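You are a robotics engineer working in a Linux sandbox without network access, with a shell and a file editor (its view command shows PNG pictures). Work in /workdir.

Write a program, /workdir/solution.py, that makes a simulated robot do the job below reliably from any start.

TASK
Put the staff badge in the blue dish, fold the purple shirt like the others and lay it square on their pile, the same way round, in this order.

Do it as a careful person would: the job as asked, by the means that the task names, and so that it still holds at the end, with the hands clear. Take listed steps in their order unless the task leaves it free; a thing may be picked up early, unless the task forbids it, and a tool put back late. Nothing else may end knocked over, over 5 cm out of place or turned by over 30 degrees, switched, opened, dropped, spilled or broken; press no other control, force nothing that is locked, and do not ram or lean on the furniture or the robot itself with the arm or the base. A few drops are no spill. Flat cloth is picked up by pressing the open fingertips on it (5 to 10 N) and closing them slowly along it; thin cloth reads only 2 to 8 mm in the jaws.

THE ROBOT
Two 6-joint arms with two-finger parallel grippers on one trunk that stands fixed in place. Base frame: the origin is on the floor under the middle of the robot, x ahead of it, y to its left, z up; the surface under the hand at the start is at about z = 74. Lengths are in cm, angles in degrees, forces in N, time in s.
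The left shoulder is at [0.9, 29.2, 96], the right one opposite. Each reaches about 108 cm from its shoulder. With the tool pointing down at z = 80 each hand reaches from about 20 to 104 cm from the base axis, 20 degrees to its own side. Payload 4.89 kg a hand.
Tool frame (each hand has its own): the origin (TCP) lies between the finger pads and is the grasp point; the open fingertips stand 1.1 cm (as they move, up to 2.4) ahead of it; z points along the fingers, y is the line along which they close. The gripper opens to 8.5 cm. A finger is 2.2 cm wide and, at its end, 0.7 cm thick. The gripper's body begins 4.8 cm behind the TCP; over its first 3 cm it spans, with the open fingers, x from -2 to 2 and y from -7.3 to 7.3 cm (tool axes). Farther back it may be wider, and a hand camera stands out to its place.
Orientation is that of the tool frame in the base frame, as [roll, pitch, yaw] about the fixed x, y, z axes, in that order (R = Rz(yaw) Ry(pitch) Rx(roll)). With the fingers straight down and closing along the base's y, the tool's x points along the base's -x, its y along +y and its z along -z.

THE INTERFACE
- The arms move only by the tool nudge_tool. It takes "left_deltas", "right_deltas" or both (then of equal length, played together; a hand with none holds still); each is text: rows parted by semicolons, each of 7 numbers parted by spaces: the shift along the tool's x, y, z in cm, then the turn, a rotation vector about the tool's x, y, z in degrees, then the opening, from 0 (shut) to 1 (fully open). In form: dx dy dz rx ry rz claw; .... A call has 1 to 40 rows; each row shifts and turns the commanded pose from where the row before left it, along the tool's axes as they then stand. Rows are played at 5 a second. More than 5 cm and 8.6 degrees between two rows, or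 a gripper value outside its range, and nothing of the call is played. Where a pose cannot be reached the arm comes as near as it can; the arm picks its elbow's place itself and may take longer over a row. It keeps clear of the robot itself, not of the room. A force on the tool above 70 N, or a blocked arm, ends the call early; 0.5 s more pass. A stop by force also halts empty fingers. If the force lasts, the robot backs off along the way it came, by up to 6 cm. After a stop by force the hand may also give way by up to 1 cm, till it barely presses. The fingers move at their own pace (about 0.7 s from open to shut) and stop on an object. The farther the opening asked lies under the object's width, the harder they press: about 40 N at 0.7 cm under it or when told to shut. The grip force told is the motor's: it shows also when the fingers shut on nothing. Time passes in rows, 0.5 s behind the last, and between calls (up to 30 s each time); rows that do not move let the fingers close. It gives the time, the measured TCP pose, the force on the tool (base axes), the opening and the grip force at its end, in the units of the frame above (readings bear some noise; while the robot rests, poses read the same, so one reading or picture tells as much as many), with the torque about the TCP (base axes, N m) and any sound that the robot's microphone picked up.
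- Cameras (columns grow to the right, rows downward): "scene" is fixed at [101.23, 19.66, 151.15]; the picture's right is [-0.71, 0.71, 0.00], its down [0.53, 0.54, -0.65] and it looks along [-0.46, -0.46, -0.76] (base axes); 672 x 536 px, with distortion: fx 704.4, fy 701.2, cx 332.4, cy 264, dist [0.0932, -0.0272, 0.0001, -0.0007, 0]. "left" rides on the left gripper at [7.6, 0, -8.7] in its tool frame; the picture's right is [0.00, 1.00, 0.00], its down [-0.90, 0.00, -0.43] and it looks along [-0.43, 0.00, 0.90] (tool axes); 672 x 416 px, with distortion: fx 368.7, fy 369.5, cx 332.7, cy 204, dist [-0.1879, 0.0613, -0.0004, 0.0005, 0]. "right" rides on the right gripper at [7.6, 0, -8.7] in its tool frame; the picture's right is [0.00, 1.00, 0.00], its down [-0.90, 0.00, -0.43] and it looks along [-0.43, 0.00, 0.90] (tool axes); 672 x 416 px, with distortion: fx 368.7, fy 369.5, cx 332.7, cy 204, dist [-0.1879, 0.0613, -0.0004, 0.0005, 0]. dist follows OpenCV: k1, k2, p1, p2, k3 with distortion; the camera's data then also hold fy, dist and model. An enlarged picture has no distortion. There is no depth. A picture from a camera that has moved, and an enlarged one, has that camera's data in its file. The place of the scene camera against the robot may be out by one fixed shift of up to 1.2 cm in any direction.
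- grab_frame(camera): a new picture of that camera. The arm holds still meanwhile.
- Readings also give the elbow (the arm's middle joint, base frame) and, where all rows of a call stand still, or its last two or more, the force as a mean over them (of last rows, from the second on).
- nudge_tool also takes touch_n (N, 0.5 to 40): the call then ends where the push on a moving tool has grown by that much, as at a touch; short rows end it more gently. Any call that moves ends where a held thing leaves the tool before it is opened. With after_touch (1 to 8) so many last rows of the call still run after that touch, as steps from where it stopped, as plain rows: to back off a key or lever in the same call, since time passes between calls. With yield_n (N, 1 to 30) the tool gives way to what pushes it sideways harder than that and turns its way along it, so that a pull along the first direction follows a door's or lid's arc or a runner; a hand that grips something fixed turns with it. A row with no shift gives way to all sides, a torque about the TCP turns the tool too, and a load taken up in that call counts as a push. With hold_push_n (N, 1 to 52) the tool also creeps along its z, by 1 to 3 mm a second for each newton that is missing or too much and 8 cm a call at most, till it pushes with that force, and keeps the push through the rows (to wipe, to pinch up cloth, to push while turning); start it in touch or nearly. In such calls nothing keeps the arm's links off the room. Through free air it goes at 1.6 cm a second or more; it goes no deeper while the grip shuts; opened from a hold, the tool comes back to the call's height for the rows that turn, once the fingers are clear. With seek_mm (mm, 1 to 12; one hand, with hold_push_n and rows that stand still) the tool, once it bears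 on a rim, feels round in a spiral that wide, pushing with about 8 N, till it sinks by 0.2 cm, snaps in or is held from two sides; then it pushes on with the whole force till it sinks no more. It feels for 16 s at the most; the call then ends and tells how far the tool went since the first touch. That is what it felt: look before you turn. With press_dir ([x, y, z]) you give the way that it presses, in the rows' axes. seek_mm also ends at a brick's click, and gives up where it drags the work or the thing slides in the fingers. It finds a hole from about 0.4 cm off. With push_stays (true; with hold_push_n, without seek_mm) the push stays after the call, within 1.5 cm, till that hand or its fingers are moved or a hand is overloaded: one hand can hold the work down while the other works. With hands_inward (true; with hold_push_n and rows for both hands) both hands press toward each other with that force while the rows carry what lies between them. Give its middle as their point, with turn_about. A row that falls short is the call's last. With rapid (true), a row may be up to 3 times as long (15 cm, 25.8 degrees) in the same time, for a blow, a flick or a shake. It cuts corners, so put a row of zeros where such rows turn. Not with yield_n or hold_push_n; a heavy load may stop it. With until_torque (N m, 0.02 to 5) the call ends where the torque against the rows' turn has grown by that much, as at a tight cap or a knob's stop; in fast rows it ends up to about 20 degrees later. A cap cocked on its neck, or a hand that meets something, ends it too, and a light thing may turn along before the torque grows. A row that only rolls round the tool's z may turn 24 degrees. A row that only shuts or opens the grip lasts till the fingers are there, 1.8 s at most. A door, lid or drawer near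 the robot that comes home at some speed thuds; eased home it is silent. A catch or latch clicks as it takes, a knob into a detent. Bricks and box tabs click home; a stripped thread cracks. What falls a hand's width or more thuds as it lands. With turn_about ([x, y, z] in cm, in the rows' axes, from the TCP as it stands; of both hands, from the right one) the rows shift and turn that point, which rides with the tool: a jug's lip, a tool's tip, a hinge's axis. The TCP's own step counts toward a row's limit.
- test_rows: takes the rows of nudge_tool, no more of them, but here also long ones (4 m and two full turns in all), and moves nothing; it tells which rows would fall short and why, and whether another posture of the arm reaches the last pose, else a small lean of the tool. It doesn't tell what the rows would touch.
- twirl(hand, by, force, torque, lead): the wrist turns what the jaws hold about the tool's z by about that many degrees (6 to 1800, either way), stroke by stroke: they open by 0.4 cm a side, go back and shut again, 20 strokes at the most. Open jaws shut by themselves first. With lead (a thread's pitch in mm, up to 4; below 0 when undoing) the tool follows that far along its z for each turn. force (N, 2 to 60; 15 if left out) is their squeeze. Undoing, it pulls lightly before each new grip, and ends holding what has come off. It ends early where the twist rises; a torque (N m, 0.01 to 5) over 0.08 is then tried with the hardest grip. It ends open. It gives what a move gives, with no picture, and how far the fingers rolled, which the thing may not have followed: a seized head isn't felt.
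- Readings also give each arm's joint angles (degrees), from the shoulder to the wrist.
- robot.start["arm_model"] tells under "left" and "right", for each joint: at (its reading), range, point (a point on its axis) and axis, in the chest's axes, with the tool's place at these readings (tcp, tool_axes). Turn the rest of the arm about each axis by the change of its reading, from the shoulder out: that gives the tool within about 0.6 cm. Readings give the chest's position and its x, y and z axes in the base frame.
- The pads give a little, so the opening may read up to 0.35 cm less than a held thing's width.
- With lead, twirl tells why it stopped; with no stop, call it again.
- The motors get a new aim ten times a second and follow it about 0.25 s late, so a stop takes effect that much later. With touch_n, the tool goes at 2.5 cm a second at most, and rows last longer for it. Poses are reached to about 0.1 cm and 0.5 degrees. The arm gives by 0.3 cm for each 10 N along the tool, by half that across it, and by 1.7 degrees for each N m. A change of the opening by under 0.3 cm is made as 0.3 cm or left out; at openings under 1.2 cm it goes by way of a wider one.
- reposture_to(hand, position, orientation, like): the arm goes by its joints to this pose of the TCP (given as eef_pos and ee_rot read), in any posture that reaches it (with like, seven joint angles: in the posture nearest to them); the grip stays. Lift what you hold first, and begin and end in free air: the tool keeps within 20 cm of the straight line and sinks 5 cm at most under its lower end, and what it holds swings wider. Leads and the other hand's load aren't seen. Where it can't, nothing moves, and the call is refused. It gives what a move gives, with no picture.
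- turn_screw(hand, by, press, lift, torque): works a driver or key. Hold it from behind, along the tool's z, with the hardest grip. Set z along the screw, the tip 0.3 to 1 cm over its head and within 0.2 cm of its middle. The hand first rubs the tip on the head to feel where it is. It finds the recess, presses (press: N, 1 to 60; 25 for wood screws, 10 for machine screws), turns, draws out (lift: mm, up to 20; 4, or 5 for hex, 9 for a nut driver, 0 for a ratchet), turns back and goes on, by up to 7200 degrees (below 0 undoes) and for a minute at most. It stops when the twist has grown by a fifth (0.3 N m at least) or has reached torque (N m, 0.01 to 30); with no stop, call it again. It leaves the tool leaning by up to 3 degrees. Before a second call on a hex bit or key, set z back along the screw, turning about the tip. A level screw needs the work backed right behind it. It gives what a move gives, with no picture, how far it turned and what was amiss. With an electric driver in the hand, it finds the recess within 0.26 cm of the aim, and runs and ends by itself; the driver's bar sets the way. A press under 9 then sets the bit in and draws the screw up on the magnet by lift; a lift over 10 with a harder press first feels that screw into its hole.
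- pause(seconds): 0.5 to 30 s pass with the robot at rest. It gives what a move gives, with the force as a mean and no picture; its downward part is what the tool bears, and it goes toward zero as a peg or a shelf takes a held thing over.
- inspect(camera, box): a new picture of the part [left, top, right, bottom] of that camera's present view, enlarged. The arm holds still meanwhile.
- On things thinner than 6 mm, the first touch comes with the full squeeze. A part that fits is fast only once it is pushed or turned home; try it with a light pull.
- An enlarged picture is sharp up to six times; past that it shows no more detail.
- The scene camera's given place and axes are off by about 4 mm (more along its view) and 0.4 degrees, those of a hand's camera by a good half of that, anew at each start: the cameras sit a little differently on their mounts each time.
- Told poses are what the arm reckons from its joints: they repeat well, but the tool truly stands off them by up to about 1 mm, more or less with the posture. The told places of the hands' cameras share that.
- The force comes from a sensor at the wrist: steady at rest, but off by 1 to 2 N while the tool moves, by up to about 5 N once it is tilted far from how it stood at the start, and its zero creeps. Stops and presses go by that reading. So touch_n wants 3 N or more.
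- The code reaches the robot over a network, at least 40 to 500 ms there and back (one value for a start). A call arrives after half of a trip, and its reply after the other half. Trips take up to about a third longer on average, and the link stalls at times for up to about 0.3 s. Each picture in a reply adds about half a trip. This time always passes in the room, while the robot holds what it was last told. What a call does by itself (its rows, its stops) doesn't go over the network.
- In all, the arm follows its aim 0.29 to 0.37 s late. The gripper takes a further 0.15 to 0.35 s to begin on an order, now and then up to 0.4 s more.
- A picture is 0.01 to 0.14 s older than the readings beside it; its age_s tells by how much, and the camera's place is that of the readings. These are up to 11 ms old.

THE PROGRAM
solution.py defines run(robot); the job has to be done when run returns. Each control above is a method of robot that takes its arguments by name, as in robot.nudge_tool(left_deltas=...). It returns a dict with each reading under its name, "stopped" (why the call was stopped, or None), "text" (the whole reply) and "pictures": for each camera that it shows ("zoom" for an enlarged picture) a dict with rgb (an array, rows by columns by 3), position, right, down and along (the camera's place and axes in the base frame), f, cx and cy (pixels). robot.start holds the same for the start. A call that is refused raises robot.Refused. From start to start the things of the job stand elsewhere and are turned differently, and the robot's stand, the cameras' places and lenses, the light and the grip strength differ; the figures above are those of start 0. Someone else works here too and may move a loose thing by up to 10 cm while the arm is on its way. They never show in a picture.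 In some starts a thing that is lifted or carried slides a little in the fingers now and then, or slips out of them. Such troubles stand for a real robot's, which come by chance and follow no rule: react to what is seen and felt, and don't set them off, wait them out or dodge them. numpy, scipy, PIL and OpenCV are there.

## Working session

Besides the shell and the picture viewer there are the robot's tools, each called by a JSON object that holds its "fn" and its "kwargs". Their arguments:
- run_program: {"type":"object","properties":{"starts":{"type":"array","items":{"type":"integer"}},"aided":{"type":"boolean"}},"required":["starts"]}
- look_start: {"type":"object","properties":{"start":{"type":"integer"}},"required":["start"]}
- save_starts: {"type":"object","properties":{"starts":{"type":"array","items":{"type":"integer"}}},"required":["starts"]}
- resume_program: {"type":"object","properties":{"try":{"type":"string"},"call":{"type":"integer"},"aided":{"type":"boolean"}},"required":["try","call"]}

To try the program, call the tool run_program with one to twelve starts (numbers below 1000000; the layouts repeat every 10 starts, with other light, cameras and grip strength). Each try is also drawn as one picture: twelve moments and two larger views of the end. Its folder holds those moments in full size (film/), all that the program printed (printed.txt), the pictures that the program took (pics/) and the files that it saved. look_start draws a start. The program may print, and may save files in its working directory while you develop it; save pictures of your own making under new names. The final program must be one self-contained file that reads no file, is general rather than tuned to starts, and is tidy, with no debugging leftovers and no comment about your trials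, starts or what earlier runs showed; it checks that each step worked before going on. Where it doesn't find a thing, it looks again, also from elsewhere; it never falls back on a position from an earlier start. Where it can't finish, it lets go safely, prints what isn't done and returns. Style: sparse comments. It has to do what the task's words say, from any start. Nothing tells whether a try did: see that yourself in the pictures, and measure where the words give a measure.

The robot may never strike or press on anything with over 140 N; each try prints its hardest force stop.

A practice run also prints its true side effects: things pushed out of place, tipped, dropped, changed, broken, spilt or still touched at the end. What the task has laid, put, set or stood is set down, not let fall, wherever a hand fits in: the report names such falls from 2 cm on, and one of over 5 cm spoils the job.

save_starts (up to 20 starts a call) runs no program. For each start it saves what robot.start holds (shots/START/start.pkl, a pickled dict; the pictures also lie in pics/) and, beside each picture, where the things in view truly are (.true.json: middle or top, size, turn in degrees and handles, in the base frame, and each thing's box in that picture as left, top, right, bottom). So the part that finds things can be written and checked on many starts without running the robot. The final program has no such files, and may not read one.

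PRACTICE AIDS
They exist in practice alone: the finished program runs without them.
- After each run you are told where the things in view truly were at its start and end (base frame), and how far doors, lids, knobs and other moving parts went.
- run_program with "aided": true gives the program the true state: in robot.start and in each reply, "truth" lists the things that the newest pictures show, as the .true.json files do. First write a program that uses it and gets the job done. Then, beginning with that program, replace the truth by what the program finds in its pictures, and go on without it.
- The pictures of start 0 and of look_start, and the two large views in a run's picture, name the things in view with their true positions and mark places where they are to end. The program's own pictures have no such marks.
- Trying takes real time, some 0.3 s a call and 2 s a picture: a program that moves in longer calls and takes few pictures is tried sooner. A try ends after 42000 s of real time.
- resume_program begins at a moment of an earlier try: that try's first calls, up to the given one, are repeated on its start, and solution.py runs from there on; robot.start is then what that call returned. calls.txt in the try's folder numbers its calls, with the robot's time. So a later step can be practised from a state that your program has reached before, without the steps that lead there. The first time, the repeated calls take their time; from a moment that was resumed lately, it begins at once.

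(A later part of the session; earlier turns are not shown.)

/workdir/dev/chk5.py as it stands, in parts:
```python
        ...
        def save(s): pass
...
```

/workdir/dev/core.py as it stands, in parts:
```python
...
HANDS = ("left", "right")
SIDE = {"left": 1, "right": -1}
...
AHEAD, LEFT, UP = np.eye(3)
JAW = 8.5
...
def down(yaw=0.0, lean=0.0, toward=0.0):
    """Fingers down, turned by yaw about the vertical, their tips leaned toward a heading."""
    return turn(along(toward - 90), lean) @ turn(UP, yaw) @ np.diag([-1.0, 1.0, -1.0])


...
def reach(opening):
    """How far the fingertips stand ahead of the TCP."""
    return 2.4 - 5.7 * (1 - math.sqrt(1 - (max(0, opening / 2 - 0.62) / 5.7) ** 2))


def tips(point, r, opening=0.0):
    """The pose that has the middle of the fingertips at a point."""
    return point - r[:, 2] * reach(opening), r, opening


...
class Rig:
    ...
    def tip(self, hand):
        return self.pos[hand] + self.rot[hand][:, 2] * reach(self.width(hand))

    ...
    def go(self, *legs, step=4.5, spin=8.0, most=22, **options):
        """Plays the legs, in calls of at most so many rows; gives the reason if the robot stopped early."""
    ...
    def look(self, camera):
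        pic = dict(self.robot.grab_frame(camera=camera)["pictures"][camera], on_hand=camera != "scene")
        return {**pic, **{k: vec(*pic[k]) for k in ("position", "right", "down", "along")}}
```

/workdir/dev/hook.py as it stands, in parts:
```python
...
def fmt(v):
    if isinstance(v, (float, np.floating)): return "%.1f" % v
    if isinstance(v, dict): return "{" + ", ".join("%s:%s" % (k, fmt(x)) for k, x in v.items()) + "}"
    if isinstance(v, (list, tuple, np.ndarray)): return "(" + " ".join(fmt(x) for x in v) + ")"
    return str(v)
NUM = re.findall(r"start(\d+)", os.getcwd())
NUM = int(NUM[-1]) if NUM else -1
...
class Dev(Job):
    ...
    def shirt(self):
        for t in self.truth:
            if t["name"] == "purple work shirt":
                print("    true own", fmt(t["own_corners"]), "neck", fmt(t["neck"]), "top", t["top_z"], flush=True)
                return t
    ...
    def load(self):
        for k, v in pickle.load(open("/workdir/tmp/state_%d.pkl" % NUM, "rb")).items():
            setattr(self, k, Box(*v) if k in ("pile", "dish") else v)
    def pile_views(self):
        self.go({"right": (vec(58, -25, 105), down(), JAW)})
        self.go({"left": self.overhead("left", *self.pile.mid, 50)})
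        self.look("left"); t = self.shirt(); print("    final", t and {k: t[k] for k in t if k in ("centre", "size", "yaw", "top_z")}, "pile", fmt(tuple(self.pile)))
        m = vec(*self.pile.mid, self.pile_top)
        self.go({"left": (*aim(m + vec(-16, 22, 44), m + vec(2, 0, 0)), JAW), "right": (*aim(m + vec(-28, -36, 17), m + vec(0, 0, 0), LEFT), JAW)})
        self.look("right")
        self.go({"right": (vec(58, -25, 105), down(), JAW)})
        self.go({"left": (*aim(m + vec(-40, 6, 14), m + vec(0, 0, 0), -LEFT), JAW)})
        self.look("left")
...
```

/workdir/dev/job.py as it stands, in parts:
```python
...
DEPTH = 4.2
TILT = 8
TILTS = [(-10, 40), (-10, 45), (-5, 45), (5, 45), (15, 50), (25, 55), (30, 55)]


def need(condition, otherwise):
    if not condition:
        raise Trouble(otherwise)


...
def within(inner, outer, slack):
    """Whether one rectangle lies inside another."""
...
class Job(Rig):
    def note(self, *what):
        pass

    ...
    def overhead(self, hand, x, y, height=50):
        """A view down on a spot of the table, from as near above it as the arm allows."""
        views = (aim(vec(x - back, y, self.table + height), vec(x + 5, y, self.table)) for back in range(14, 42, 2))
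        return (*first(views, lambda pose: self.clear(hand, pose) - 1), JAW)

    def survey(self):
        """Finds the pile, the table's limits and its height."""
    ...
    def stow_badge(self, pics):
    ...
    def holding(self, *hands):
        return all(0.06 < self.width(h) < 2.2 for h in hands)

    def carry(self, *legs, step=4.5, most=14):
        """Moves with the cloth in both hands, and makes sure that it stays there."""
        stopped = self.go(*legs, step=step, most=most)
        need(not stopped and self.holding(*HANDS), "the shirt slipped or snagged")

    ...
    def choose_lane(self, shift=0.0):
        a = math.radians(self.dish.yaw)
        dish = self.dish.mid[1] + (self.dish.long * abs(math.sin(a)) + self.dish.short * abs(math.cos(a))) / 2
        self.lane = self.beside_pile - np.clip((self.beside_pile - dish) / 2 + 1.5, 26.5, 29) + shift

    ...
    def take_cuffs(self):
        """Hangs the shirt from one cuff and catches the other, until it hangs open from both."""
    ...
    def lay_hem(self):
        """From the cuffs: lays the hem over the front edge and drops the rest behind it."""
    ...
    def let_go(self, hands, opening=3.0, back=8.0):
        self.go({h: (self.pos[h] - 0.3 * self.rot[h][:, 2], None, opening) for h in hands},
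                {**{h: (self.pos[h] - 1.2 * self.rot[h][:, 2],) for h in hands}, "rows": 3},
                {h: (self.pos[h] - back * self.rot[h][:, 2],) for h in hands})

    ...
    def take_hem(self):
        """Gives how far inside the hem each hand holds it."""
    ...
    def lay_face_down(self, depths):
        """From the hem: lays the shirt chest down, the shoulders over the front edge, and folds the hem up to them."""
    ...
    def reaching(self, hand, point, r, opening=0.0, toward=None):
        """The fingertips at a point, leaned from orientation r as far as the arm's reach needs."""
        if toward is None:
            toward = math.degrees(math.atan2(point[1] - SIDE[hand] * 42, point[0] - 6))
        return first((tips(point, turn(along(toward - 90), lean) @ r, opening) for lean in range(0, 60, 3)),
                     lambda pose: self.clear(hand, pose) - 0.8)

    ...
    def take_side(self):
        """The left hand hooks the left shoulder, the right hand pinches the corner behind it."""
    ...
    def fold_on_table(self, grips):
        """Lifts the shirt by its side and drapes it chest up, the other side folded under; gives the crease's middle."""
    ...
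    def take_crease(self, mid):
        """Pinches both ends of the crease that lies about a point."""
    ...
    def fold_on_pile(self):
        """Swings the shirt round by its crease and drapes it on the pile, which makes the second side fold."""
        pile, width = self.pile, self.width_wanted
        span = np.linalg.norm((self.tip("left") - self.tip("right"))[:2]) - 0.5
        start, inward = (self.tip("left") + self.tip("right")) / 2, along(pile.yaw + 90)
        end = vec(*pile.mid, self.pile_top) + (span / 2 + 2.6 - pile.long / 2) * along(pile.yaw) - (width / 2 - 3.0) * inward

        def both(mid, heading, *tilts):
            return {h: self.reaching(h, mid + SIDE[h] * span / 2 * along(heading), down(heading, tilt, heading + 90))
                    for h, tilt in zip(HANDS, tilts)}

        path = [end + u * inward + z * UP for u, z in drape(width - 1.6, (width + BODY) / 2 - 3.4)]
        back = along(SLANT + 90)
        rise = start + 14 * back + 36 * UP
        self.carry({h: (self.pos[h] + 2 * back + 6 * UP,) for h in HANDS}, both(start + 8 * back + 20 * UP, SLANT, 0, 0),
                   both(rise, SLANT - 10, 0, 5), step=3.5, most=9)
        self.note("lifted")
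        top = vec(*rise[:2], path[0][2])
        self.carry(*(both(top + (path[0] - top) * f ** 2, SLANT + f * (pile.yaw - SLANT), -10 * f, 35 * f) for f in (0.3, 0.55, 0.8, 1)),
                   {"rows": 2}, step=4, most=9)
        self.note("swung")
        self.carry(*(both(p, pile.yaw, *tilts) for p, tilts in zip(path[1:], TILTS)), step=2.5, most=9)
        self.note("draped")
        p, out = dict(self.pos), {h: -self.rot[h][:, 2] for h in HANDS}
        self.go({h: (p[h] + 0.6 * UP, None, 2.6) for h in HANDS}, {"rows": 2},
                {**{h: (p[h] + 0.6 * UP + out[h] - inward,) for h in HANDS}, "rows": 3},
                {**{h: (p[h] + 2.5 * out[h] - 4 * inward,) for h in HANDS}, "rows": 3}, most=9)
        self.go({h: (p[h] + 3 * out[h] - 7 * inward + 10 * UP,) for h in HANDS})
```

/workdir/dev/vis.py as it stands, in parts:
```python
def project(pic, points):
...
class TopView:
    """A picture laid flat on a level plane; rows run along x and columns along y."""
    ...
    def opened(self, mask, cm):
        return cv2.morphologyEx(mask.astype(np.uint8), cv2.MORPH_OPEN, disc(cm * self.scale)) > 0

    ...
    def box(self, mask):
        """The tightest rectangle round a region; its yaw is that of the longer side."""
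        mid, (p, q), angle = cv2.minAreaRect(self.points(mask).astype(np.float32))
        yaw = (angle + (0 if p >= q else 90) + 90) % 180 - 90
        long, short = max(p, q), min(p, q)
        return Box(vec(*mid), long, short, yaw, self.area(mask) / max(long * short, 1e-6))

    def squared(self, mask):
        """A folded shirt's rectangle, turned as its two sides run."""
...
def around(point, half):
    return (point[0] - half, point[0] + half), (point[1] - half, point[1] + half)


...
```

```bash
cd /workdir/dev; python3 chk5.py 40 43 | cut -c1-200
```

```text
40 215
    WARN #100 left row 8/9 m -0.9 (89.0 11.5 83.8) (18.9 82.8 0.0 74.4 118.1 23.1) spare -0.6 right 15.6
    WARN #101 left row 2/3 m -4.4 (89.1 8.2 94.2) (20.8 75.9 0.0 66.5 117.8 25.2) spare -4.1 right 12.5
    WARN #103 left row 0/8 m -1.8 (86.9 10.8 96.8) (18.8 73.3 0.0 65.5 114.4 22.4) spare -1.5 right 16.3
#42 t78 r1 hem {left:(5.6 7.5), right:(-34.4 7.5)} || l (43.8 1.3 91.5) w8.50 F(0.0 0.0 0.0) | r (43.8 -30.1 91.5) w8.50 F(0.0 0.0 0.0)
      q (51.4 20.6 117.0 151.2 133.8 -37.2) z(6.5 3.0 -7.0) y(7.3 0.0 6.8) (14.7 1.4 153.3 192.9 117.0 -77.9) z(6.5 -3.0 -7.0) y(-7.3 0.0 -6.8)
#51 t93 r1 hem {left:(5.6 4.5), right:(-34.4 4.5)} || l (43.8 1.3 91.5) w8.50 F(0.0 0.0 0.0) | r (43.8 -30.1 91.5) w8.50 F(0.0 0.0 0.0)
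      q (51.4 20.6 117.0 151.2 133.8 -37.2) z(6.5 3.0 -7.0) y(7.3 0.0 6.8) (14.7 1.5 153.3 192.9 117.0 -77.9) z(6.5 -3.0 -7.0) y(-7.3 0.0 -6.8)
#53 t99 r1 edge grasp || l (59.3 5.6 74.4) w0.30 F(0.0 0.0 0.0) | r (58.7 -34.4 74.4) w0.30 F(0.0 0.0 0.0)
      q (35.3 65.6 112.4 244.0 122.9 -76.4) z(9.4 0.0 -3.4) y(3.4 0.0 9.4) (11.6 66.9 126.3 257.3 128.6 -73.1) z(8.1 -4.7 -3.4) y(-3.0 1.7 -9.4)
#55 t105 r1 hem hang || l (63.9 5.6 141.8) w0.30 F(0.0 0.0 0.0) | r (63.9 -34.4 142.1) w0.30 F(0.0 0.0 0.0)
      q (30.8 6.5 70.8 133.4 116.4 -73.4) z(8.7 0.0 -5.0) y(5.0 0.0 8.7) (-9.8 -13.6 89.6 135.6 81.5 -94.9) z(8.7 0.0 -5.0) y(-5.0 -0.0 -8.7)
#57 t108 r1 edge contact || l (64.9 5.6 129.7) w0.30 F(0.0 0.0 0.0) | r (64.9 -34.4 130.0) w0.30 F(0.0 0.0 0.0)
      q (30.2 6.4 88.9 151.5 115.9 -73.7) z(8.7 0.0 -5.0) y(5.0 0.0 8.7) (-9.5 -13.7 107.6 153.6 81.8 -94.8) z(8.7 0.0 -5.0) y(-5.0 -0.0 -8.7)
#59 t115 r1 hem laid || l (59.7 5.6 75.8) w0.30 F(0.0 0.0 0.0) | r (59.7 -34.4 75.8) w0.30 F(0.0 0.0 0.0)
      q (32.7 52.2 118.1 220.6 116.3 -69.8) z(8.2 0.0 -5.7) y(5.7 0.0 8.2) (-10.8 54.5 141.0 250.0 81.2 -96.2) z(8.2 0.0 -5.7) y(-5.7 -0.0 -8.2)
#63 t119 r1 overhangs (4.5 4.5 4.5 4.5 4.5 4.5 4.5 4.5 4.5) (6.6 4.5) || l (43.8 1.3 91.5) w8.50 F(0.0 0.0 0.0) | r (53.1 -34.4 80.4) w3.00 F(0.0 0.0 0.0)
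      q (51.4 20.6 117.0 151.2 133.8 -37.2) z(6.5 3.0 -7.0) y(7.3 0.0 6.8) (-13.8 49.5 153.5 257.2 78.7 -98.0) z(8.2 0.0 -5.7) y(-5.7 -0.0 -8.2)
#66 t124 r1 rim 24.2 25.8 || l (43.8 17.3 91.5) w8.50 F(0.0 0.0 0.0) | r (65.1 -4.4 106.1) w8.50 F(0.0 0.0 0.0)
      q (36.3 8.9 139.0 174.1 128.6 -56.2) z(6.5 3.0 -7.0) y(7.3 0.0 6.8) (21.3 28.1 64.8 91.8 89.6 21.3) z(-0.2 0.0 -10.0) y(0.0 10.0 0.0)
#69 t137 r1 pressed || l (59.3 6.6 74.4) w0.30 F(0.0 0.0 0.0) | r (83.4 8.8 74.2) w4.02 F(0.0 0.0 0.0)
      q (34.2 65.6 113.5 245.4 121.9 103.1) z(9.4 -0.0 -3.4) y(-3.4 0.0 -9.4) (27.7 76.0 24.4 105.6 99.5 27.7) z(1.6 -1.0 -9.8) y(0.2 9.9 -1.0)
#70 t138 r1 corner || l (59.3 6.6 74.4) w0.30 F(0.0 0.0 0.0) | r (83.4 8.8 74.2) w0.30 F(0.0 0.0 0.0)
      q (34.2 65.6 113.5 245.4 121.9 103.1) z(9.4 -0.0 -3.4) y(-3.4 0.0 -9.4) (27.7 75.9 24.3 105.4 99.5 27.7) z(1.6 -1.0 -9.8) y(0.2 9.9 -1.0)
#74 t146 r1 side hang || l (63.2 -3.4 132.8) w0.30 F(0.0 0.0 0.0) | r (75.0 -24.0 133.6) w0.30 F(0.0 0.0 0.0)
      q (12.7 7.0 90.4 159.2 46.3 -20.3) z(4.7 -8.1 -3.4) y(8.7 5.0 0.0) (2.3 28.1 27.0 72.7 86.2 62.9) z(3.0 0.8 -9.5) y(8.2 4.9 3.0)
#78 t155 r1 side laid || l (51.6 -10.1 78.1) w0.30 F(0.0 0.0 0.0) | r (63.5 -30.7 78.9) w0.30 F(0.0 0.0 0.0)
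      q (25.3 60.1 116.9 243.1 57.7 -13.3) z(4.7 -8.1 -3.4) y(8.7 5.0 0.0) (-2.1 27.6 108.2 135.9 90.0 57.9) z(-0.0 0.0 -10.0) y(8.7 5.0 0.0)
mid (83.8 -5.2 74.0)
#82 t161 r1 laid -14.4 (0.0 0.0 0.0 0.0 0.0 0.0 0.0) (35.2 35.2 35.2 35.2 35.2 35.2 35.2) || l (53.3 36.6 106.1) w8.50 F(0.0 0.0 0.0) | r (77.1 -3.2 107.9) w8.50 F(0.0 0.
      q (-9.7 -3.2 103.3 99.0 90.2 -9.7) z(-0.2 -0.0 -10.0) y(-0.0 10.0 -0.0) (18.9 50.9 23.1 72.0 89.3 18.9) z(-0.4 0.0 -10.0) y(-0.0 10.0 0.0)
#86 t171 r1 pressed || l (75.8 5.5 74.2) w5.25 F(0.0 0.0 0.0) | r (88.5 -16.4 74.2) w5.25 F(0.0 0.0 0.0)
      q (15.9 56.0 62.4 112.8 84.3 135.6) z(-1.2 -0.7 -9.9) y(-8.6 -5.0 1.4) (9.2 72.3 28.6 93.5 92.8 -110.6) z(-1.2 -0.7 -9.9) y(-8.6 -5.0 1.4)
#87 t172 r1 crease || l (75.8 5.5 74.0) w0.30 F(0.0 0.0 0.0) | r (88.4 -16.4 74.0) w0.30 F(0.0 0.0 0.0)
      q (15.9 55.9 62.4 112.7 84.3 135.6) z(-1.2 -0.7 -9.9) y(-8.6 -5.0 1.4) (9.2 72.3 28.5 93.3 92.8 -110.6) z(-1.2 -0.7 -9.9) y(-8.6 -5.0 1.4)
#90 t177 r1 lifted || l (65.7 -0.8 110.0) w0.30 F(0.0 0.0 0.0) | r (74.2 -24.1 110.0) w0.30 F(0.0 0.0 0.0)
      q (25.1 33.4 49.2 82.6 90.0 135.1) z(-0.0 -0.0 -10.0) y(-9.4 -3.4 0.0) (4.2 32.4 49.6 77.2 91.4 -105.7) z(-0.8 -0.3 -10.0) y(-9.4 -3.4 0.9)
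#94 t183 r1 swung || l (88.9 25.1 126.9) w0.30 F(0.0 0.0 0.0) | r (64.1 24.5 126.9) w0.30 F(0.0 0.0 0.0)
      q (-2.6 41.7 19.9 84.9 74.3 0.0) z(3.9 -2.5 -8.8) y(0.6 9.7 -2.5) (30.8 44.9 19.4 89.4 58.3 35.3) z(0.4 6.4 -7.7) y(-0.6 7.7 6.3)
#99 t194 r1 draped || l (89.1 17.9 79.5) w0.30 F(0.0 0.0 0.0) | r (64.3 17.3 79.5) w0.30 F(0.0 0.0 0.0)
      q (15.7 72.0 25.6 91.0 118.5 19.6) z(0.3 4.9 -8.7) y(-0.5 8.7 4.9) (21.4 54.5 86.1 166.7 39.7 32.4) z(-0.2 8.2 -5.7) y(-0.1 5.7 8.2)
    WARN #100 left row 8/9 m -0.9 (89.0 11.5 83.8) (18.9 82.8 0.0 74.4 118.1 23.1) spare -0.6 right 15.6
    WARN #101 left row 2/3 m -4.4 (89.1 8.2 94.2) (20.8 75.9 0.0 66.5 117.8 25.2) spare -4.1 right 12.5
    WARN #103 left row 0/8 m -1.8 (86.9 10.8 96.8) (18.8 73.3 0.0 65.5 114.4 22.4) spare -1.5 right 16.3
    final None pile ((79.0 28.9) 35.1 27.2 1.4 0.9)
#110 t215 r1 end || l (49.9 30.6 87.4) w8.50 F(0.0 0.0 0.0) | r (58.0 -25.0 103.9) w8.50 F(0.0 0.0 0.0)
      q (13.8 49.3 146.7 264.6 120.3 -84.8) z(9.0 3.0 -3.2) y(3.3 -0.0 9.4) (3.9 6.6 96.7 103.3 90.0 3.9) z(-0.0 -0.0 -10.0) y(0.0 10.0 -0.0)

43 217
    WARN #83 left row 14/18 m -0.8 (80.9 -9.3 90.2) (24.0 77.0 0.0 75.2 83.0 143.7) spare -0.5 right 9.4
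    WARN #101 left row 2/3 m -3.7 (92.0 -5.8 94.1) (27.9 78.9 0.0 93.0 117.9 32.9) spare -3.4 right 3.0
    WARN #103 left row 0/8 m -2.1 (90.1 -3.4 96.7) (26.2 76.0 0.0 88.3 113.9 31.1) spare -1.8 right 6.3
#42 t81 r2 hem {left:(-6.9 7.5), right:(-46.9 7.5)} || l (48.8 -11.2 91.5) w8.50 F(0.0 0.0 0.0) | r (48.8 -42.6 91.5) w8.50 F(0.0 0.0 0.0)
      q (54.9 34.2 93.0 137.6 134.6 -32.5) z(6.5 3.0 -7.0) y(7.3 0.0 6.8) (-14.6 2.7 155.2 203.0 97.3 -100.8) z(6.5 -3.0 -7.0) y(-7.3 0.0 -6.8)
#51 t96 r2 hem {left:(-6.9 4.5), right:(-46.9 4.5)} || l (48.8 -11.2 91.5) w8.50 F(0.0 0.0 0.0) | r (48.8 -42.6 91.5) w8.50 F(0.0 0.0 0.0)
      q (54.9 34.2 93.0 137.6 134.6 -32.5) z(6.5 3.0 -7.0) y(7.3 -0.0 6.8) (-14.6 2.7 155.2 203.0 97.3 -100.8) z(6.5 -3.0 -7.0) y(-7.3 0.0 -6.8)
#53 t102 r2 edge grasp || l (64.3 -6.9 74.4) w0.30 F(0.0 0.0 0.0) | r (63.7 -46.9 74.4) w0.30 F(0.0 0.0 0.0)
      q (42.7 68.9 90.9 223.4 129.6 -72.5) z(9.4 -0.0 -3.4) y(3.4 0.0 9.4) (-9.5 67.2 125.2 261.2 109.3 -82.7) z(8.1 -4.7 -3.4) y(-3.0 1.7 -9.4)
#55 t107 r2 hem hang || l (68.9 -6.9 141.8) w0.30 F(0.0 0.0 0.0) | r (68.9 -46.9 142.1) w0.30 F(0.0 0.0 0.0)
      q (38.6 26.2 44.5 124.3 122.7 -68.3) z(8.7 -0.0 -5.0) y(5.0 0.0 8.7) (-26.5 -7.7 84.6 134.0 67.2 -104.0) z(8.7 -0.0 -5.0) y(-5.0 -0.0 -8.7)
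#57 t111 r2 edge contact || l (69.9 -6.9 129.7) w0.30 F(0.0 0.0 0.0) | r (69.9 -46.9 130.0) w0.30 F(0.0 0.0 0.0)
      q (38.0 23.9 66.1 143.7 122.2 -68.7) z(8.7 -0.0 -5.0) y(5.0 0.0 8.7) (-25.9 -7.5 102.3 152.1 67.8 -103.6) z(8.7 -0.0 -5.0) y(-5.0 -0.0 -8.7)
#59 t118 r2 hem laid || l (64.7 -6.9 75.8) w0.30 F(0.0 0.0 0.0) | r (64.7 -46.9 75.8) w0.30 F(0.0 0.0 0.0)
      q (40.3 57.4 96.5 201.3 122.0 -64.0) z(8.2 -0.0 -5.7) y(5.7 0.0 8.2) (-28.7 52.1 135.3 238.8 66.8 -107.4) z(8.2 -0.0 -5.7) y(-5.7 -0.0 -8.2)
#63 t122 r2 overhangs (4.5 4.5 4.5 4.5 4.5 4.5 4.5 4.5 4.5) (-5.9 4.5) || l (48.8 -11.2 91.5) w8.50 F(0.0 0.0 0.0) | r (58.1 -46.9 80.4) w3.00 F(0.0 0.0 0.0)
      q (54.9 34.2 93.0 137.6 134.6 -32.5) z(6.5 3.0 -7.0) y(7.3 0.0 6.8) (-35.0 44.6 148.2 242.2 61.9 -111.9) z(8.2 -0.0 -5.7) y(-5.7 -0.0 -8.2)
#66 t127 r2 rim 24.2 25.8 || l (48.8 4.8 91.5) w8.50 F(0.0 0.0 0.0) | r (70.1 -16.9 106.1) w8.50 F(0.0 0.0 0.0)
      q (44.6 21.2 118.3 159.2 131.9 -46.2) z(6.5 3.0 -7.0) y(7.3 0.0 6.8) (10.1 26.4 67.3 92.6 89.8 10.1) z(-0.2 0.0 -10.0) y(0.0 10.0 0.0)
#69 t140 r2 pressed || l (64.3 -5.9 74.4) w0.30 F(0.0 0.0 0.0) | r (88.4 -4.8 74.1) w4.02 F(0.0 0.0 0.0)
      q (41.9 68.5 92.3 224.8 128.9 107.1) z(9.4 0.0 -3.4) y(-3.4 0.0 -9.4) (17.7 73.9 27.3 102.2 96.6 17.8) z(0.5 -1.0 -9.9) y(0.1 9.9 -1.0)
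#70 t141 r2 corner || l (64.3 -5.9 74.4) w0.30 F(0.0 0.0 0.0) | r (88.4 -4.8 74.0) w0.30 F(0.0 0.0 0.0)
      q (41.9 68.5 92.3 224.8 128.9 107.1) z(9.4 0.0 -3.4) y(-3.4 0.0 -9.4) (17.7 73.9 27.2 102.1 96.6 17.8) z(0.5 -1.0 -9.9) y(0.1 9.9 -1.0)
#74 t148 r2 side hang || l (68.2 -18.4 132.8) w0.30 F(0.0 0.0 0.0) | r (80.0 -39.0 132.5) w0.30 F(0.0 0.0 0.0)
      q (25.7 25.6 66.7 158.5 58.0 -13.1) z(4.7 -8.1 -3.4) y(8.7 5.0 0.0) (-9.4 33.4 20.1 71.2 86.4 51.2) z(3.1 0.1 -9.5) y(8.2 5.0 2.7)
#78 t157 r2 side laid || l (57.1 -24.8 78.7) w0.30 F(0.0 0.0 0.0) | r (68.9 -45.4 78.4) w0.30 F(0.0 0.0 0.0)
      q (36.5 64.5 91.7 224.5 68.0 -8.5) z(4.7 -8.1 -3.4) y(8.7 5.0 0.0) (-15.3 32.7 100.4 133.2 90.0 44.7) z(-0.0 -0.0 -10.0) y(8.7 5.0 -0.0)
mid (88.8 -20.2 74.0)
#82 t164 r3 laid -14.4 (0.0 0.0 0.0 0.0 0.0 0.0 0.0) (35.2 35.2 35.2 35.2 35.2 35.2 35.2) || l (58.3 21.6 106.1) w8.50 F(0.0 0.0 0.0) | r (82.1 -18.2 107.9) w8.50 F(0.0 0
      q (7.5 8.6 90.9 98.4 89.9 7.5) z(-0.2 -0.0 -10.0) y(-0.0 10.0 -0.0) (7.6 47.4 29.6 74.9 89.7 7.6) z(-0.4 -0.0 -10.0) y(0.0 10.0 -0.0)
    WARN #83 left row 14/18 m -0.8 (80.9 -9.3 90.2) (24.0 77.0 0.0 75.2 83.0 143.7) spare -0.5 right 9.4
#86 t173 r3 pressed || l (80.8 -9.5 74.2) w5.25 F(0.0 0.0 0.0) | r (93.4 -31.4 74.1) w5.25 F(0.0 0.0 0.0)
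      q (24.0 76.2 22.1 96.5 83.0 143.7) z(-0.8 -1.0 -9.9) y(-8.6 -4.9 1.2) (-0.7 73.0 28.1 97.2 93.7 -120.5) z(-0.7 -0.6 -10.0) y(-8.6 -5.0 0.9)
#87 t175 r3 crease || l (80.8 -9.5 73.9) w0.30 F(0.0 0.0 0.0) | r (93.4 -31.4 73.8) w0.30 F(0.0 0.0 0.0)
      q (24.0 76.1 22.0 96.4 83.0 143.7) z(-0.8 -1.0 -9.9) y(-8.6 -4.9 1.2) (-0.7 72.9 28.0 97.1 93.7 -120.5) z(-0.7 -0.6 -10.0) y(-8.6 -5.0 0.9)
#90 t179 r3 lifted || l (70.7 -15.8 109.9) w0.30 F(0.0 0.0 0.0) | r (79.2 -39.1 109.9) w0.30 F(0.0 0.0 0.0)
      q (32.3 50.1 24.2 86.2 88.0 142.5) z(1.6 -1.4 -9.8) y(-9.3 -3.5 -1.0) (-7.4 37.4 41.7 74.7 92.3 -117.3) z(-0.8 -0.3 -10.0) y(-9.4 -3.4 0.9)
#94 t186 r3 swung || l (93.9 10.1 126.9) w0.30 F(0.0 0.0 0.0) | r (69.1 9.5 126.9) w0.30 F(0.0 0.0 0.0)
      q (6.5 45.7 23.4 109.3 71.8 11.3) z(5.7 -3.8 -7.3) y(1.5 9.2 -3.6) (19.2 39.8 23.0 74.8 56.9 21.4) z(-0.1 5.7 -8.2) y(-0.2 8.2 5.7)
#99 t196 r3 draped || l (94.1 2.9 79.5) w0.30 F(0.0 0.0 0.0) | r (69.3 2.3 79.5) w0.30 F(0.0 0.0 0.0)
      q (23.1 76.5 22.9 116.0 116.6 27.7) z(4.1 3.1 -8.6) y(-2.0 9.5 2.5) (8.0 49.0 92.6 150.9 35.5 11.4) z(-0.2 8.2 -5.7) y(-0.1 5.7 8.2)
    WARN #101 left row 2/3 m -3.7 (92.0 -5.8 94.1) (27.9 78.9 0.0 93.0 117.9 32.9) spare -3.4 right 3.0
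    WARN #103 left row 0/8 m -2.1 (90.1 -3.4 96.7) (26.2 76.0 0.0 88.3 113.9 31.1) spare -1.8 right 6.3
    final None pile ((84.0 13.9) 35.1 27.2 1.4 0.9)
#110 t217 r3 end || l (54.9 15.6 87.4) w8.50 F(0.0 0.0 0.0) | r (58.0 -25.0 103.9) w8.50 F(0.0 0.0 0.0)
      q (34.2 46.2 126.1 233.6 138.9 -73.6) z(9.0 3.0 -3.2) y(3.3 0.0 9.4) (3.9 6.6 96.7 103.3 90.0 3.9) z(-0.0 0.0 -10.0) y(0.0 10.0 0.0)
```

```bash
cd /workdir/dev; python3 - <<'E'
s=open('job.py').read()
a=s.index('        p, out = dict(self.pos), {h')
s=s[:a]+'''        p, out = dict(self.pos), {h: -self.rot[h][:, 2] for h in HANDS}

        def leave(back, aside, up):
            return {h: self.reaching(h, p[h] + (back - reach(2.6)) * out[h] - aside * inward + up * UP, self.rot[h], 2.6) for h in HANDS}

        self.go({h: (p[h] + 0.6 * UP, None, 2.6) for h in HANDS}, {"rows": 2},
                *(leave(*way) | {"rows": 3} for way in LEAVE), most=9)
        self.go(leave(3, 7, 12))

    def check_pile(self):
        self.go({"right": tips(vec(self.edge - 2, self.lane - 10, self.table + 30), down(), JAW),
                 "left": self.overhead("left", *self.pile.mid, 52)})
        v = TopView(self.look("left"), self.pile_top + 2, around(self.pile.mid, 26))
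        blobs = v.blobs(v.opened(v.cloth, 0.5), 300)
        self.note("top", blobs and v.box(blobs[0]), blobs and v.squared(blobs[0]), self.pile)
        need(blobs and within(v.box(blobs[0]), self.pile, 3.0), "the shirt does not lie square on the pile")

    def set_down(self):
        """Lowers what the hands still hold onto the table, lets go and draws back."""
        high = [h for h in HANDS if self.holding(h) and self.tip(h)[2] > self.table + 10]
        if high:
            spots = {h: vec(self.edge + 20, self.lane + SIDE[h] * 13, self.table) for h in high}
            self.go(*({h: self.reaching(h, p + z * UP, down()) for h, p in spots.items()} for z in (35, 8)), most=12)
        self.let_go(HANDS, 6.0)
        self.go({h: (self.pos[h] + UP * max(0, self.pile_top + 20 - self.pos[h][2]),) for h in HANDS})
'''
s=s.replace("TILT = 8\n","TILT = 8\nLEAVE = [(1, 1, 0.6), (2.5, 4, 0)]\n")
open('job.py','w').write(s)
s=open('hook.py').read()
a=s.index('    def pile_views('); b=s.index('        m = vec(*self.pile.mid')
s=s[:a]+'''    forced = 0
    def force_retry(self):
        self.forced += 1
        return self.forced <= FORCE
    def pile_views(self):
        t = self.shirt(); print("    final", t and {k: t[k] for k in t if k in ("centre", "size", "yaw", "top_z")})
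'''+s[b:]
open('hook.py','w').write(s)
E
cat > x1.py <<'E'


FORCE = 0
def run(robot):
    globals().update(VARIANT.get(NUM, {}))
    print("variant", VARIANT.get(NUM))
    j = Dev(robot)
    j.snap = ("hem hang", "hem laid", "corner", "side hang", "side laid", "laid", "crease", "lifted", "swung", "draped")
    try:
        j.stow_badge(j.survey())
        j.choose_lane(2.5); j.take_cuffs(); j.lay_hem()
        j.choose_lane(); j.save(); print("lane", j.lane)
        d = j.take_hem()
        if FORCE:
            j.carry({h: (j.pos[h] + vec(1, 0, 14),) for h in HANDS}); j.set_down(); j.look("scene"); j.note("end"); return
        j.lay_face_down(d)
        j.save()
        mid = j.fold_on_table(j.take_side()); print("mid", fmt(mid))
        j.take_crease(mid); j.fold_on_pile()
        try: j.check_pile()
        except Trouble as t: print("CHECK", t)
        j.pile_views()
    except Trouble as t:
        print("TROUBLE", t); j.look("scene"); j.shirt()
    j.note("end")

LOW = [(0.5, 1.2, 0.4), (1.2, 5, 0)]
OUT = [(1.5, 0, 0.6), (5, 0.5, 0.6)]
VARIANT = {50: {}, 51: dict(DEPTH=3.2), 52: dict(LEAVE=LOW), 53: {}, 54: dict(LEAVE=OUT), 55: dict(LEAVE=LOW, DEPTH=3.2), 56: {},
           57: dict(DEPTH=3.2, LEAVE=OUT), 58: dict(LEAVE=LOW), 59: dict(DEPTH=3.2), 62: dict(FORCE=2), 64: dict(FORCE=2)}
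E
cat core.py vis.py job.py hook.py x1.py > ../solution.py; python3 chk5.py | cut -c1-170
python3 - <<'E'
import numpy as np,cv2
from cam import *
G={}; exec(open('/workdir/solution.py').read(),G)
vec,along=G['vec'],G['along']
pic=load('../runs/020_start40/pics/081_right.png')
class J(G['Job']):
    def __init__(s): s.table=74; s.wall=-58.5
mid=vec(83.8,-5.2,74)
p,r,_=J().overhead('right',mid[0],mid[1]+2,44)
A=r@G['CAM_AXES']; pic.update(position=p+r@G['CAM_AT'],right=A[:,0],down=A[:,1],along=A[:,2])
P=np.array([mid+a*along(120)+b*along(210)+vec(0,0,1.2) for a,b in ((-14.4,0),(19,0),(22,7),(22,21),(19,36),(-14.4,36))])
im=pic['rgb'][:,:,::-1].copy(); cv2.polylines(im,[project(pic,P).astype(np.int32)],True,(0,255,255),2); cv2.imwrite('../tmp/m.png',im); print(pic['position'])
E
```

```text
50 213

51 216

52 213
    WARN #83 right row 15/19 m -0.8 (93.9 -21.0 90.1) (5.6 77.0 0.0 75.6 92.5 -114.3) spare -0.5 right -38.0
    WARN #101 near row 3/4 (2.8 w2 jaw)
53 216
    WARN #83 left row 14/18 m -1.0 (81.4 -9.0 90.3) (23.7 77.0 0.0 75.1 83.0 143.4) spare -0.7 right 9.7
    WARN #100 near row 8/9 (1.6 w2 jaw)
    WARN #101 near row 0/4 (1.5 w2 jaw)
54 214

55 215

56 213
    WARN #33 right row 20/21 m -0.7 (70.1 -59.3 135.4) (-29.7 -0.3 86.5 140.8 82.1 -5.6) spare 22.2 right -61.2
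    WARN #36 right row 8/23 m -0.9 (77.1 -58.5 111.9) (-25.0 16.0 103.5 174.4 85.9 -2.9) spare 31.0 right -61.4
    WARN #39 right row 13/14 m -0.8 (43.1 -39.8 92.2) (-11.1 -3.9 161.4 202.2 99.8 -98.2) spare 68.1 right -44.3
    WARN #48 right row 11/12 m -0.8 (43.1 -39.8 92.2) (-11.1 -3.9 161.4 202.2 99.8 -98.2) spare 68.1 right -44.3
    WARN #60 right row 5/6 m -1.3 (51.2 -44.4 81.8) (-37.2 50.3 156.4 255.4 60.3 -113.5) spare 64.7 right -61.8
57 216
    WARN #84 right row 15/19 m -0.8 (93.9 -21.1 90.1) (5.5 77.0 0.0 75.6 92.5 -114.3) spare -0.5 right -38.0
    WARN #102 near row 2/3 (2.8 w2 jaw)
58 215
    WARN #33 right row 20/21 m -0.7 (70.1 -59.3 135.4) (-29.7 -0.3 86.5 140.8 82.1 -5.6) spare 22.2 right -61.2
    WARN #36 right row 8/23 m -0.9 (77.1 -58.5 111.9) (-25.0 16.0 103.5 174.4 85.9 -2.9) spare 31.0 right -61.4
    WARN #39 right row 13/14 m -0.8 (43.1 -39.8 92.2) (-11.1 -3.9 161.4 202.2 99.8 -98.2) spare 68.1 right -44.3
    WARN #48 right row 11/12 m -0.8 (43.1 -39.8 92.2) (-11.1 -3.9 161.4 202.2 99.8 -98.2) spare 68.1 right -44.3
    WARN #60 right row 5/6 m -1.3 (51.2 -44.4 81.8) (-37.2 50.3 156.4 255.4 60.3 -113.5) spare 64.7 right -61.8
59 217

62 171
    WARN #91 left row 1/2 m -0.9 (84.4 -3.7 97.2) (21.6 72.4 0.0 75.4 89.6 21.6) spare -0.6 right 13.1
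64 175
    WARN #92 left row 5/6 m -0.8 (79.9 -10.3 92.4) (26.8 75.5 0.0 75.5 90.0 26.8) spare -0.5 right 6.2
    WARN #93 left row 1/2 m -2.1 (79.9 -10.3 97.2) (26.8 72.3 0.0 72.3 90.0 26.8) spare -1.8 right 6.2
[ 69.8  -3.2 118. ]
```

View /workdir/tmp/m.png

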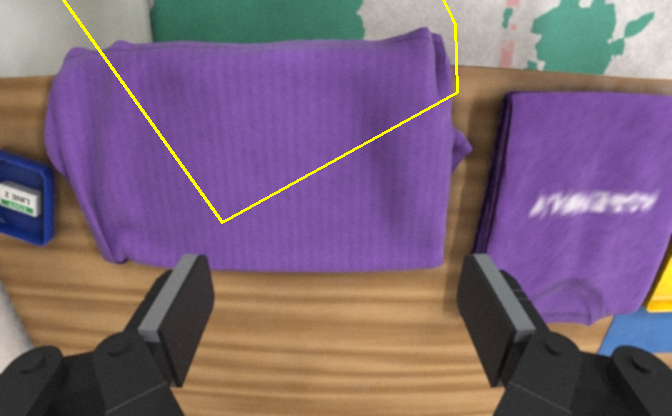

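```bash
cd /workdir/dev; cat x1.py; cat hook.py; wc -l core.py vis.py job.py; diff <(cat core.py vis.py job.py hook.py x1.py) ../solution.py && echo same
```

```text
FORCE = 0
def run(robot):
    globals().update(VARIANT.get(NUM, {}))
    print("variant", VARIANT.get(NUM))
    j = Dev(robot)
    j.snap = ("hem hang", "hem laid", "corner", "side hang", "side laid", "laid", "crease", "lifted", "swung", "draped")
    try:
        j.stow_badge(j.survey())
        j.choose_lane(2.5); j.take_cuffs(); j.lay_hem()
        j.choose_lane(); j.save(); print("lane", j.lane)
        d = j.take_hem()
        if FORCE:
            j.carry({h: (j.pos[h] + vec(1, 0, 14),) for h in HANDS}); j.set_down(); j.look("scene"); j.note("end"); return
        j.lay_face_down(d)
        j.save()
        mid = j.fold_on_table(j.take_side()); print("mid", fmt(mid))
        j.take_crease(mid); j.fold_on_pile()
        try: j.check_pile()
        except Trouble as t: print("CHECK", t)
        j.pile_views()
    except Trouble as t:
        print("TROUBLE", t); j.look("scene"); j.shirt()
    j.note("end")

LOW = [(0.5, 1.2, 0.4), (1.2, 5, 0)]
OUT = [(1.5, 0, 0.6), (5, 0.5, 0.6)]
VARIANT = {50: {}, 51: dict(DEPTH=3.2), 52: dict(LEAVE=LOW), 53: {}, 54: dict(LEAVE=OUT), 55: dict(LEAVE=LOW, DEPTH=3.2), 56: {},
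           57: dict(DEPTH=3.2, LEAVE=OUT), 58: dict(LEAVE=LOW), 59: dict(DEPTH=3.2), 62: dict(FORCE=2), 64: dict(FORCE=2)}


import os, re, time, pickle
T0 = time.time()
np.set_printoptions(precision=1, suppress=True, linewidth=200)
def fmt(v):
    if isinstance(v, (float, np.floating)): return "%.1f" % v
    if isinstance(v, dict): return "{" + ", ".join("%s:%s" % (k, fmt(x)) for k, x in v.items()) + "}"
    if isinstance(v, (list, tuple, np.ndarray)): return "(" + " ".join(fmt(x) for x in v) + ")"
    return str(v)
NUM = re.findall(r"start(\d+)", os.getcwd())
NUM = int(NUM[-1]) if NUM else -1
KEEP = ("table", "edge", "wall", "pile_top", "pile", "heap", "dish", "lane", "half", "fold", "width_wanted", "length_wanted", "beside_pile")
def skeleton(hand, p, r):
    m = vec(1, -SIDE[hand], 1); base = vec(6, -42, 96)
    q = np.radians(posture(hand, p, r)[0])
    out, across = along(math.degrees(q[0])), along(math.degrees(q[0]) + 90)
    z = r[:, 2] * m; w2 = p * m - 24.2 * z
    el = base + 42.5 * (math.sin(q[1]) * out + math.cos(q[1]) * UP)
    w1 = w2 - 10 * unit(np.cross(z, across)) - 13.4 * across
    w1b = w1 + 13.4 * across
    segs = [("upper", base + 13.8 * across, el + 13.8 * across, 5.5), ("elbow", el - 4 * across, el + 16 * across, 6), ("fore", el, w1, 4.2),
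            ("w1", w1 - 2 * across, w1b, 4.5), ("w2", w1b + 0.3 * (w1b - w2), w2, 4.5), ("w3", w2 - 3 * z, p * m - 10 * z, 4.5)]
    segs = [(n, a * m, b * m, k) for n, a, b, k in segs]
    return segs + [("jaw", p + r @ (0, -5, -6), p + r @ (0, 5, -6), 2.5), ("fing", p + r @ (0, 0, -6), p + r @ (0, 0, 2), 2), ("cam", p + r @ (4, 0, -10), p + r @ (10, 0, -10), 2.8)]
def gap(L, R):
    t = np.linspace(0, 1, 9)[:, None]
    A, B = skeleton("left", *L[:2]), skeleton("right", *R[:2])
    return min((np.linalg.norm((a + t * (b - a))[:, None] - (c + t * (d - c))[None], axis=2).min() - k - l, n, m) for n, a, b, k in A for m, c, d, l in B)
class Dev(Job):
    calls = 0
    check = False
    def note(self, *what):
        s = " | ".join("%s %s w%.2f F%s" % (h[0], fmt(self.tip(h)), self.width(h), fmt(self.force(h))) for h in HANDS)
        print("#%d t%.0f r%.0f" % (self.calls, self.last["t"], time.time() - T0), " ".join(fmt(w) for w in what), "||", s, flush=True)
        if what[0] in self.snap:
            self.look("scene"); self.shirt()
    snap = ()
    def shirt(self):
        for t in self.truth:
            if t["name"] == "purple work shirt":
                print("    true own", fmt(t["own_corners"]), "neck", fmt(t["neck"]), "top", t["top_z"], flush=True)
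                return t
    def look(self, camera):
        self.calls += 1
        r = self.robot.grab_frame(camera=camera)
        self.truth = r.get("truth", [])
        pic = dict(r["pictures"][camera], on_hand=camera != "scene")
        return {**pic, **{k: vec(*pic[k]) for k in ("position", "right", "down", "along")}}
    slow = 0
    def take(self, reply):
        now = time.time()
        if hasattr(self, "t_last"):
            self.calls += 1
            if now - self.t_last > 330: print("    SLOW #%d %.0f s" % (self.calls, now - self.t_last))
        self.t_last = now
        Job.take(self, reply)
    def go(self, *legs, step=4.5, spin=8.0, **options):
        path = self.plan(legs, step, spin)
        for h, poses in path.items():
            m = [margin(h, p, getattr(self, "wall", -58.5)) for p in poses]
            if min(m) < -0.7:
                i = int(np.argmin(m)); q, sp, rt = posture(h, *poses[i][:2])
                print("    WARN #%d" % self.calls, h, "row %d/%d m %.1f" % (i, len(m), m[i]), fmt(poses[i][0]), fmt(q), "spare %.1f right %.1f" % (sp, rt))
        if self.check:
            n = max(map(len, path.values()))
            g = [gap(*(path[h][i] if h in path else (self.pos[h], self.rot[h]) for h in HANDS)) for i in range(n)]
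            i = min(range(n), key=lambda k: g[k][0])
            if g[i][0] < 3: print("    WARN #%d near row %d/%d" % (self.calls, i, n), fmt(g[i]))
        out = Job.go(self, *legs, step=step, spin=spin, **options)
        if out and "as was asked" not in out: print("    STOP #%d" % self.calls, out[:110])
        elif not out:
            for h, poses in path.items():
                if np.linalg.norm(poses[-1][0] - self.pos[h]) > 0.9: print("    SHORT #%d" % self.calls, h, fmt(poses[-1][0]), fmt(self.pos[h]))
        return out
    def save(self):
        pickle.dump({k: (tuple(getattr(self, k)) if k in ("pile", "dish") else getattr(self, k)) for k in KEEP if hasattr(self, k)}, open("/workdir/tmp/state_%d.pkl" % NUM, "wb"))
    def load(self):
        for k, v in pickle.load(open("/workdir/tmp/state_%d.pkl" % NUM, "rb")).items():
            setattr(self, k, Box(*v) if k in ("pile", "dish") else v)
    forced = 0
    def force_retry(self):
        self.forced += 1
        return self.forced <= FORCE
    def pile_views(self):
        t = self.shirt(); print("    final", t and {k: t[k] for k in t if k in ("centre", "size", "yaw", "top_z")})
        m = vec(*self.pile.mid, self.pile_top)
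        self.go({"left": (*aim(m + vec(-16, 22, 44), m + vec(2, 0, 0)), JAW), "right": (*aim(m + vec(-28, -36, 17), m + vec(0, 0, 0), LEFT), JAW)})
        self.look("right")
        self.go({"right": (vec(58, -25, 105), down(), JAW)})
        self.go({"left": (*aim(m + vec(-40, 6, 14), m + vec(0, 0, 0), -LEFT), JAW)})
        self.look("left")
    def peek(self):
        self.go({"right": self.overhead("right", self.edge + 12, self.lane, 44)})
        self.look("right")
    def top_views(self):
        e = self.edge
        self.go({h: self.overhead(h, e + 14, self.lane + SIDE[h] * 15, 52) for h in HANDS})
        pics = {h: self.look(h) for h in HANDS}
        self.shirt()
        return pics
  180 core.py
  262 vis.py
  594 job.py
 1036 total
same
```

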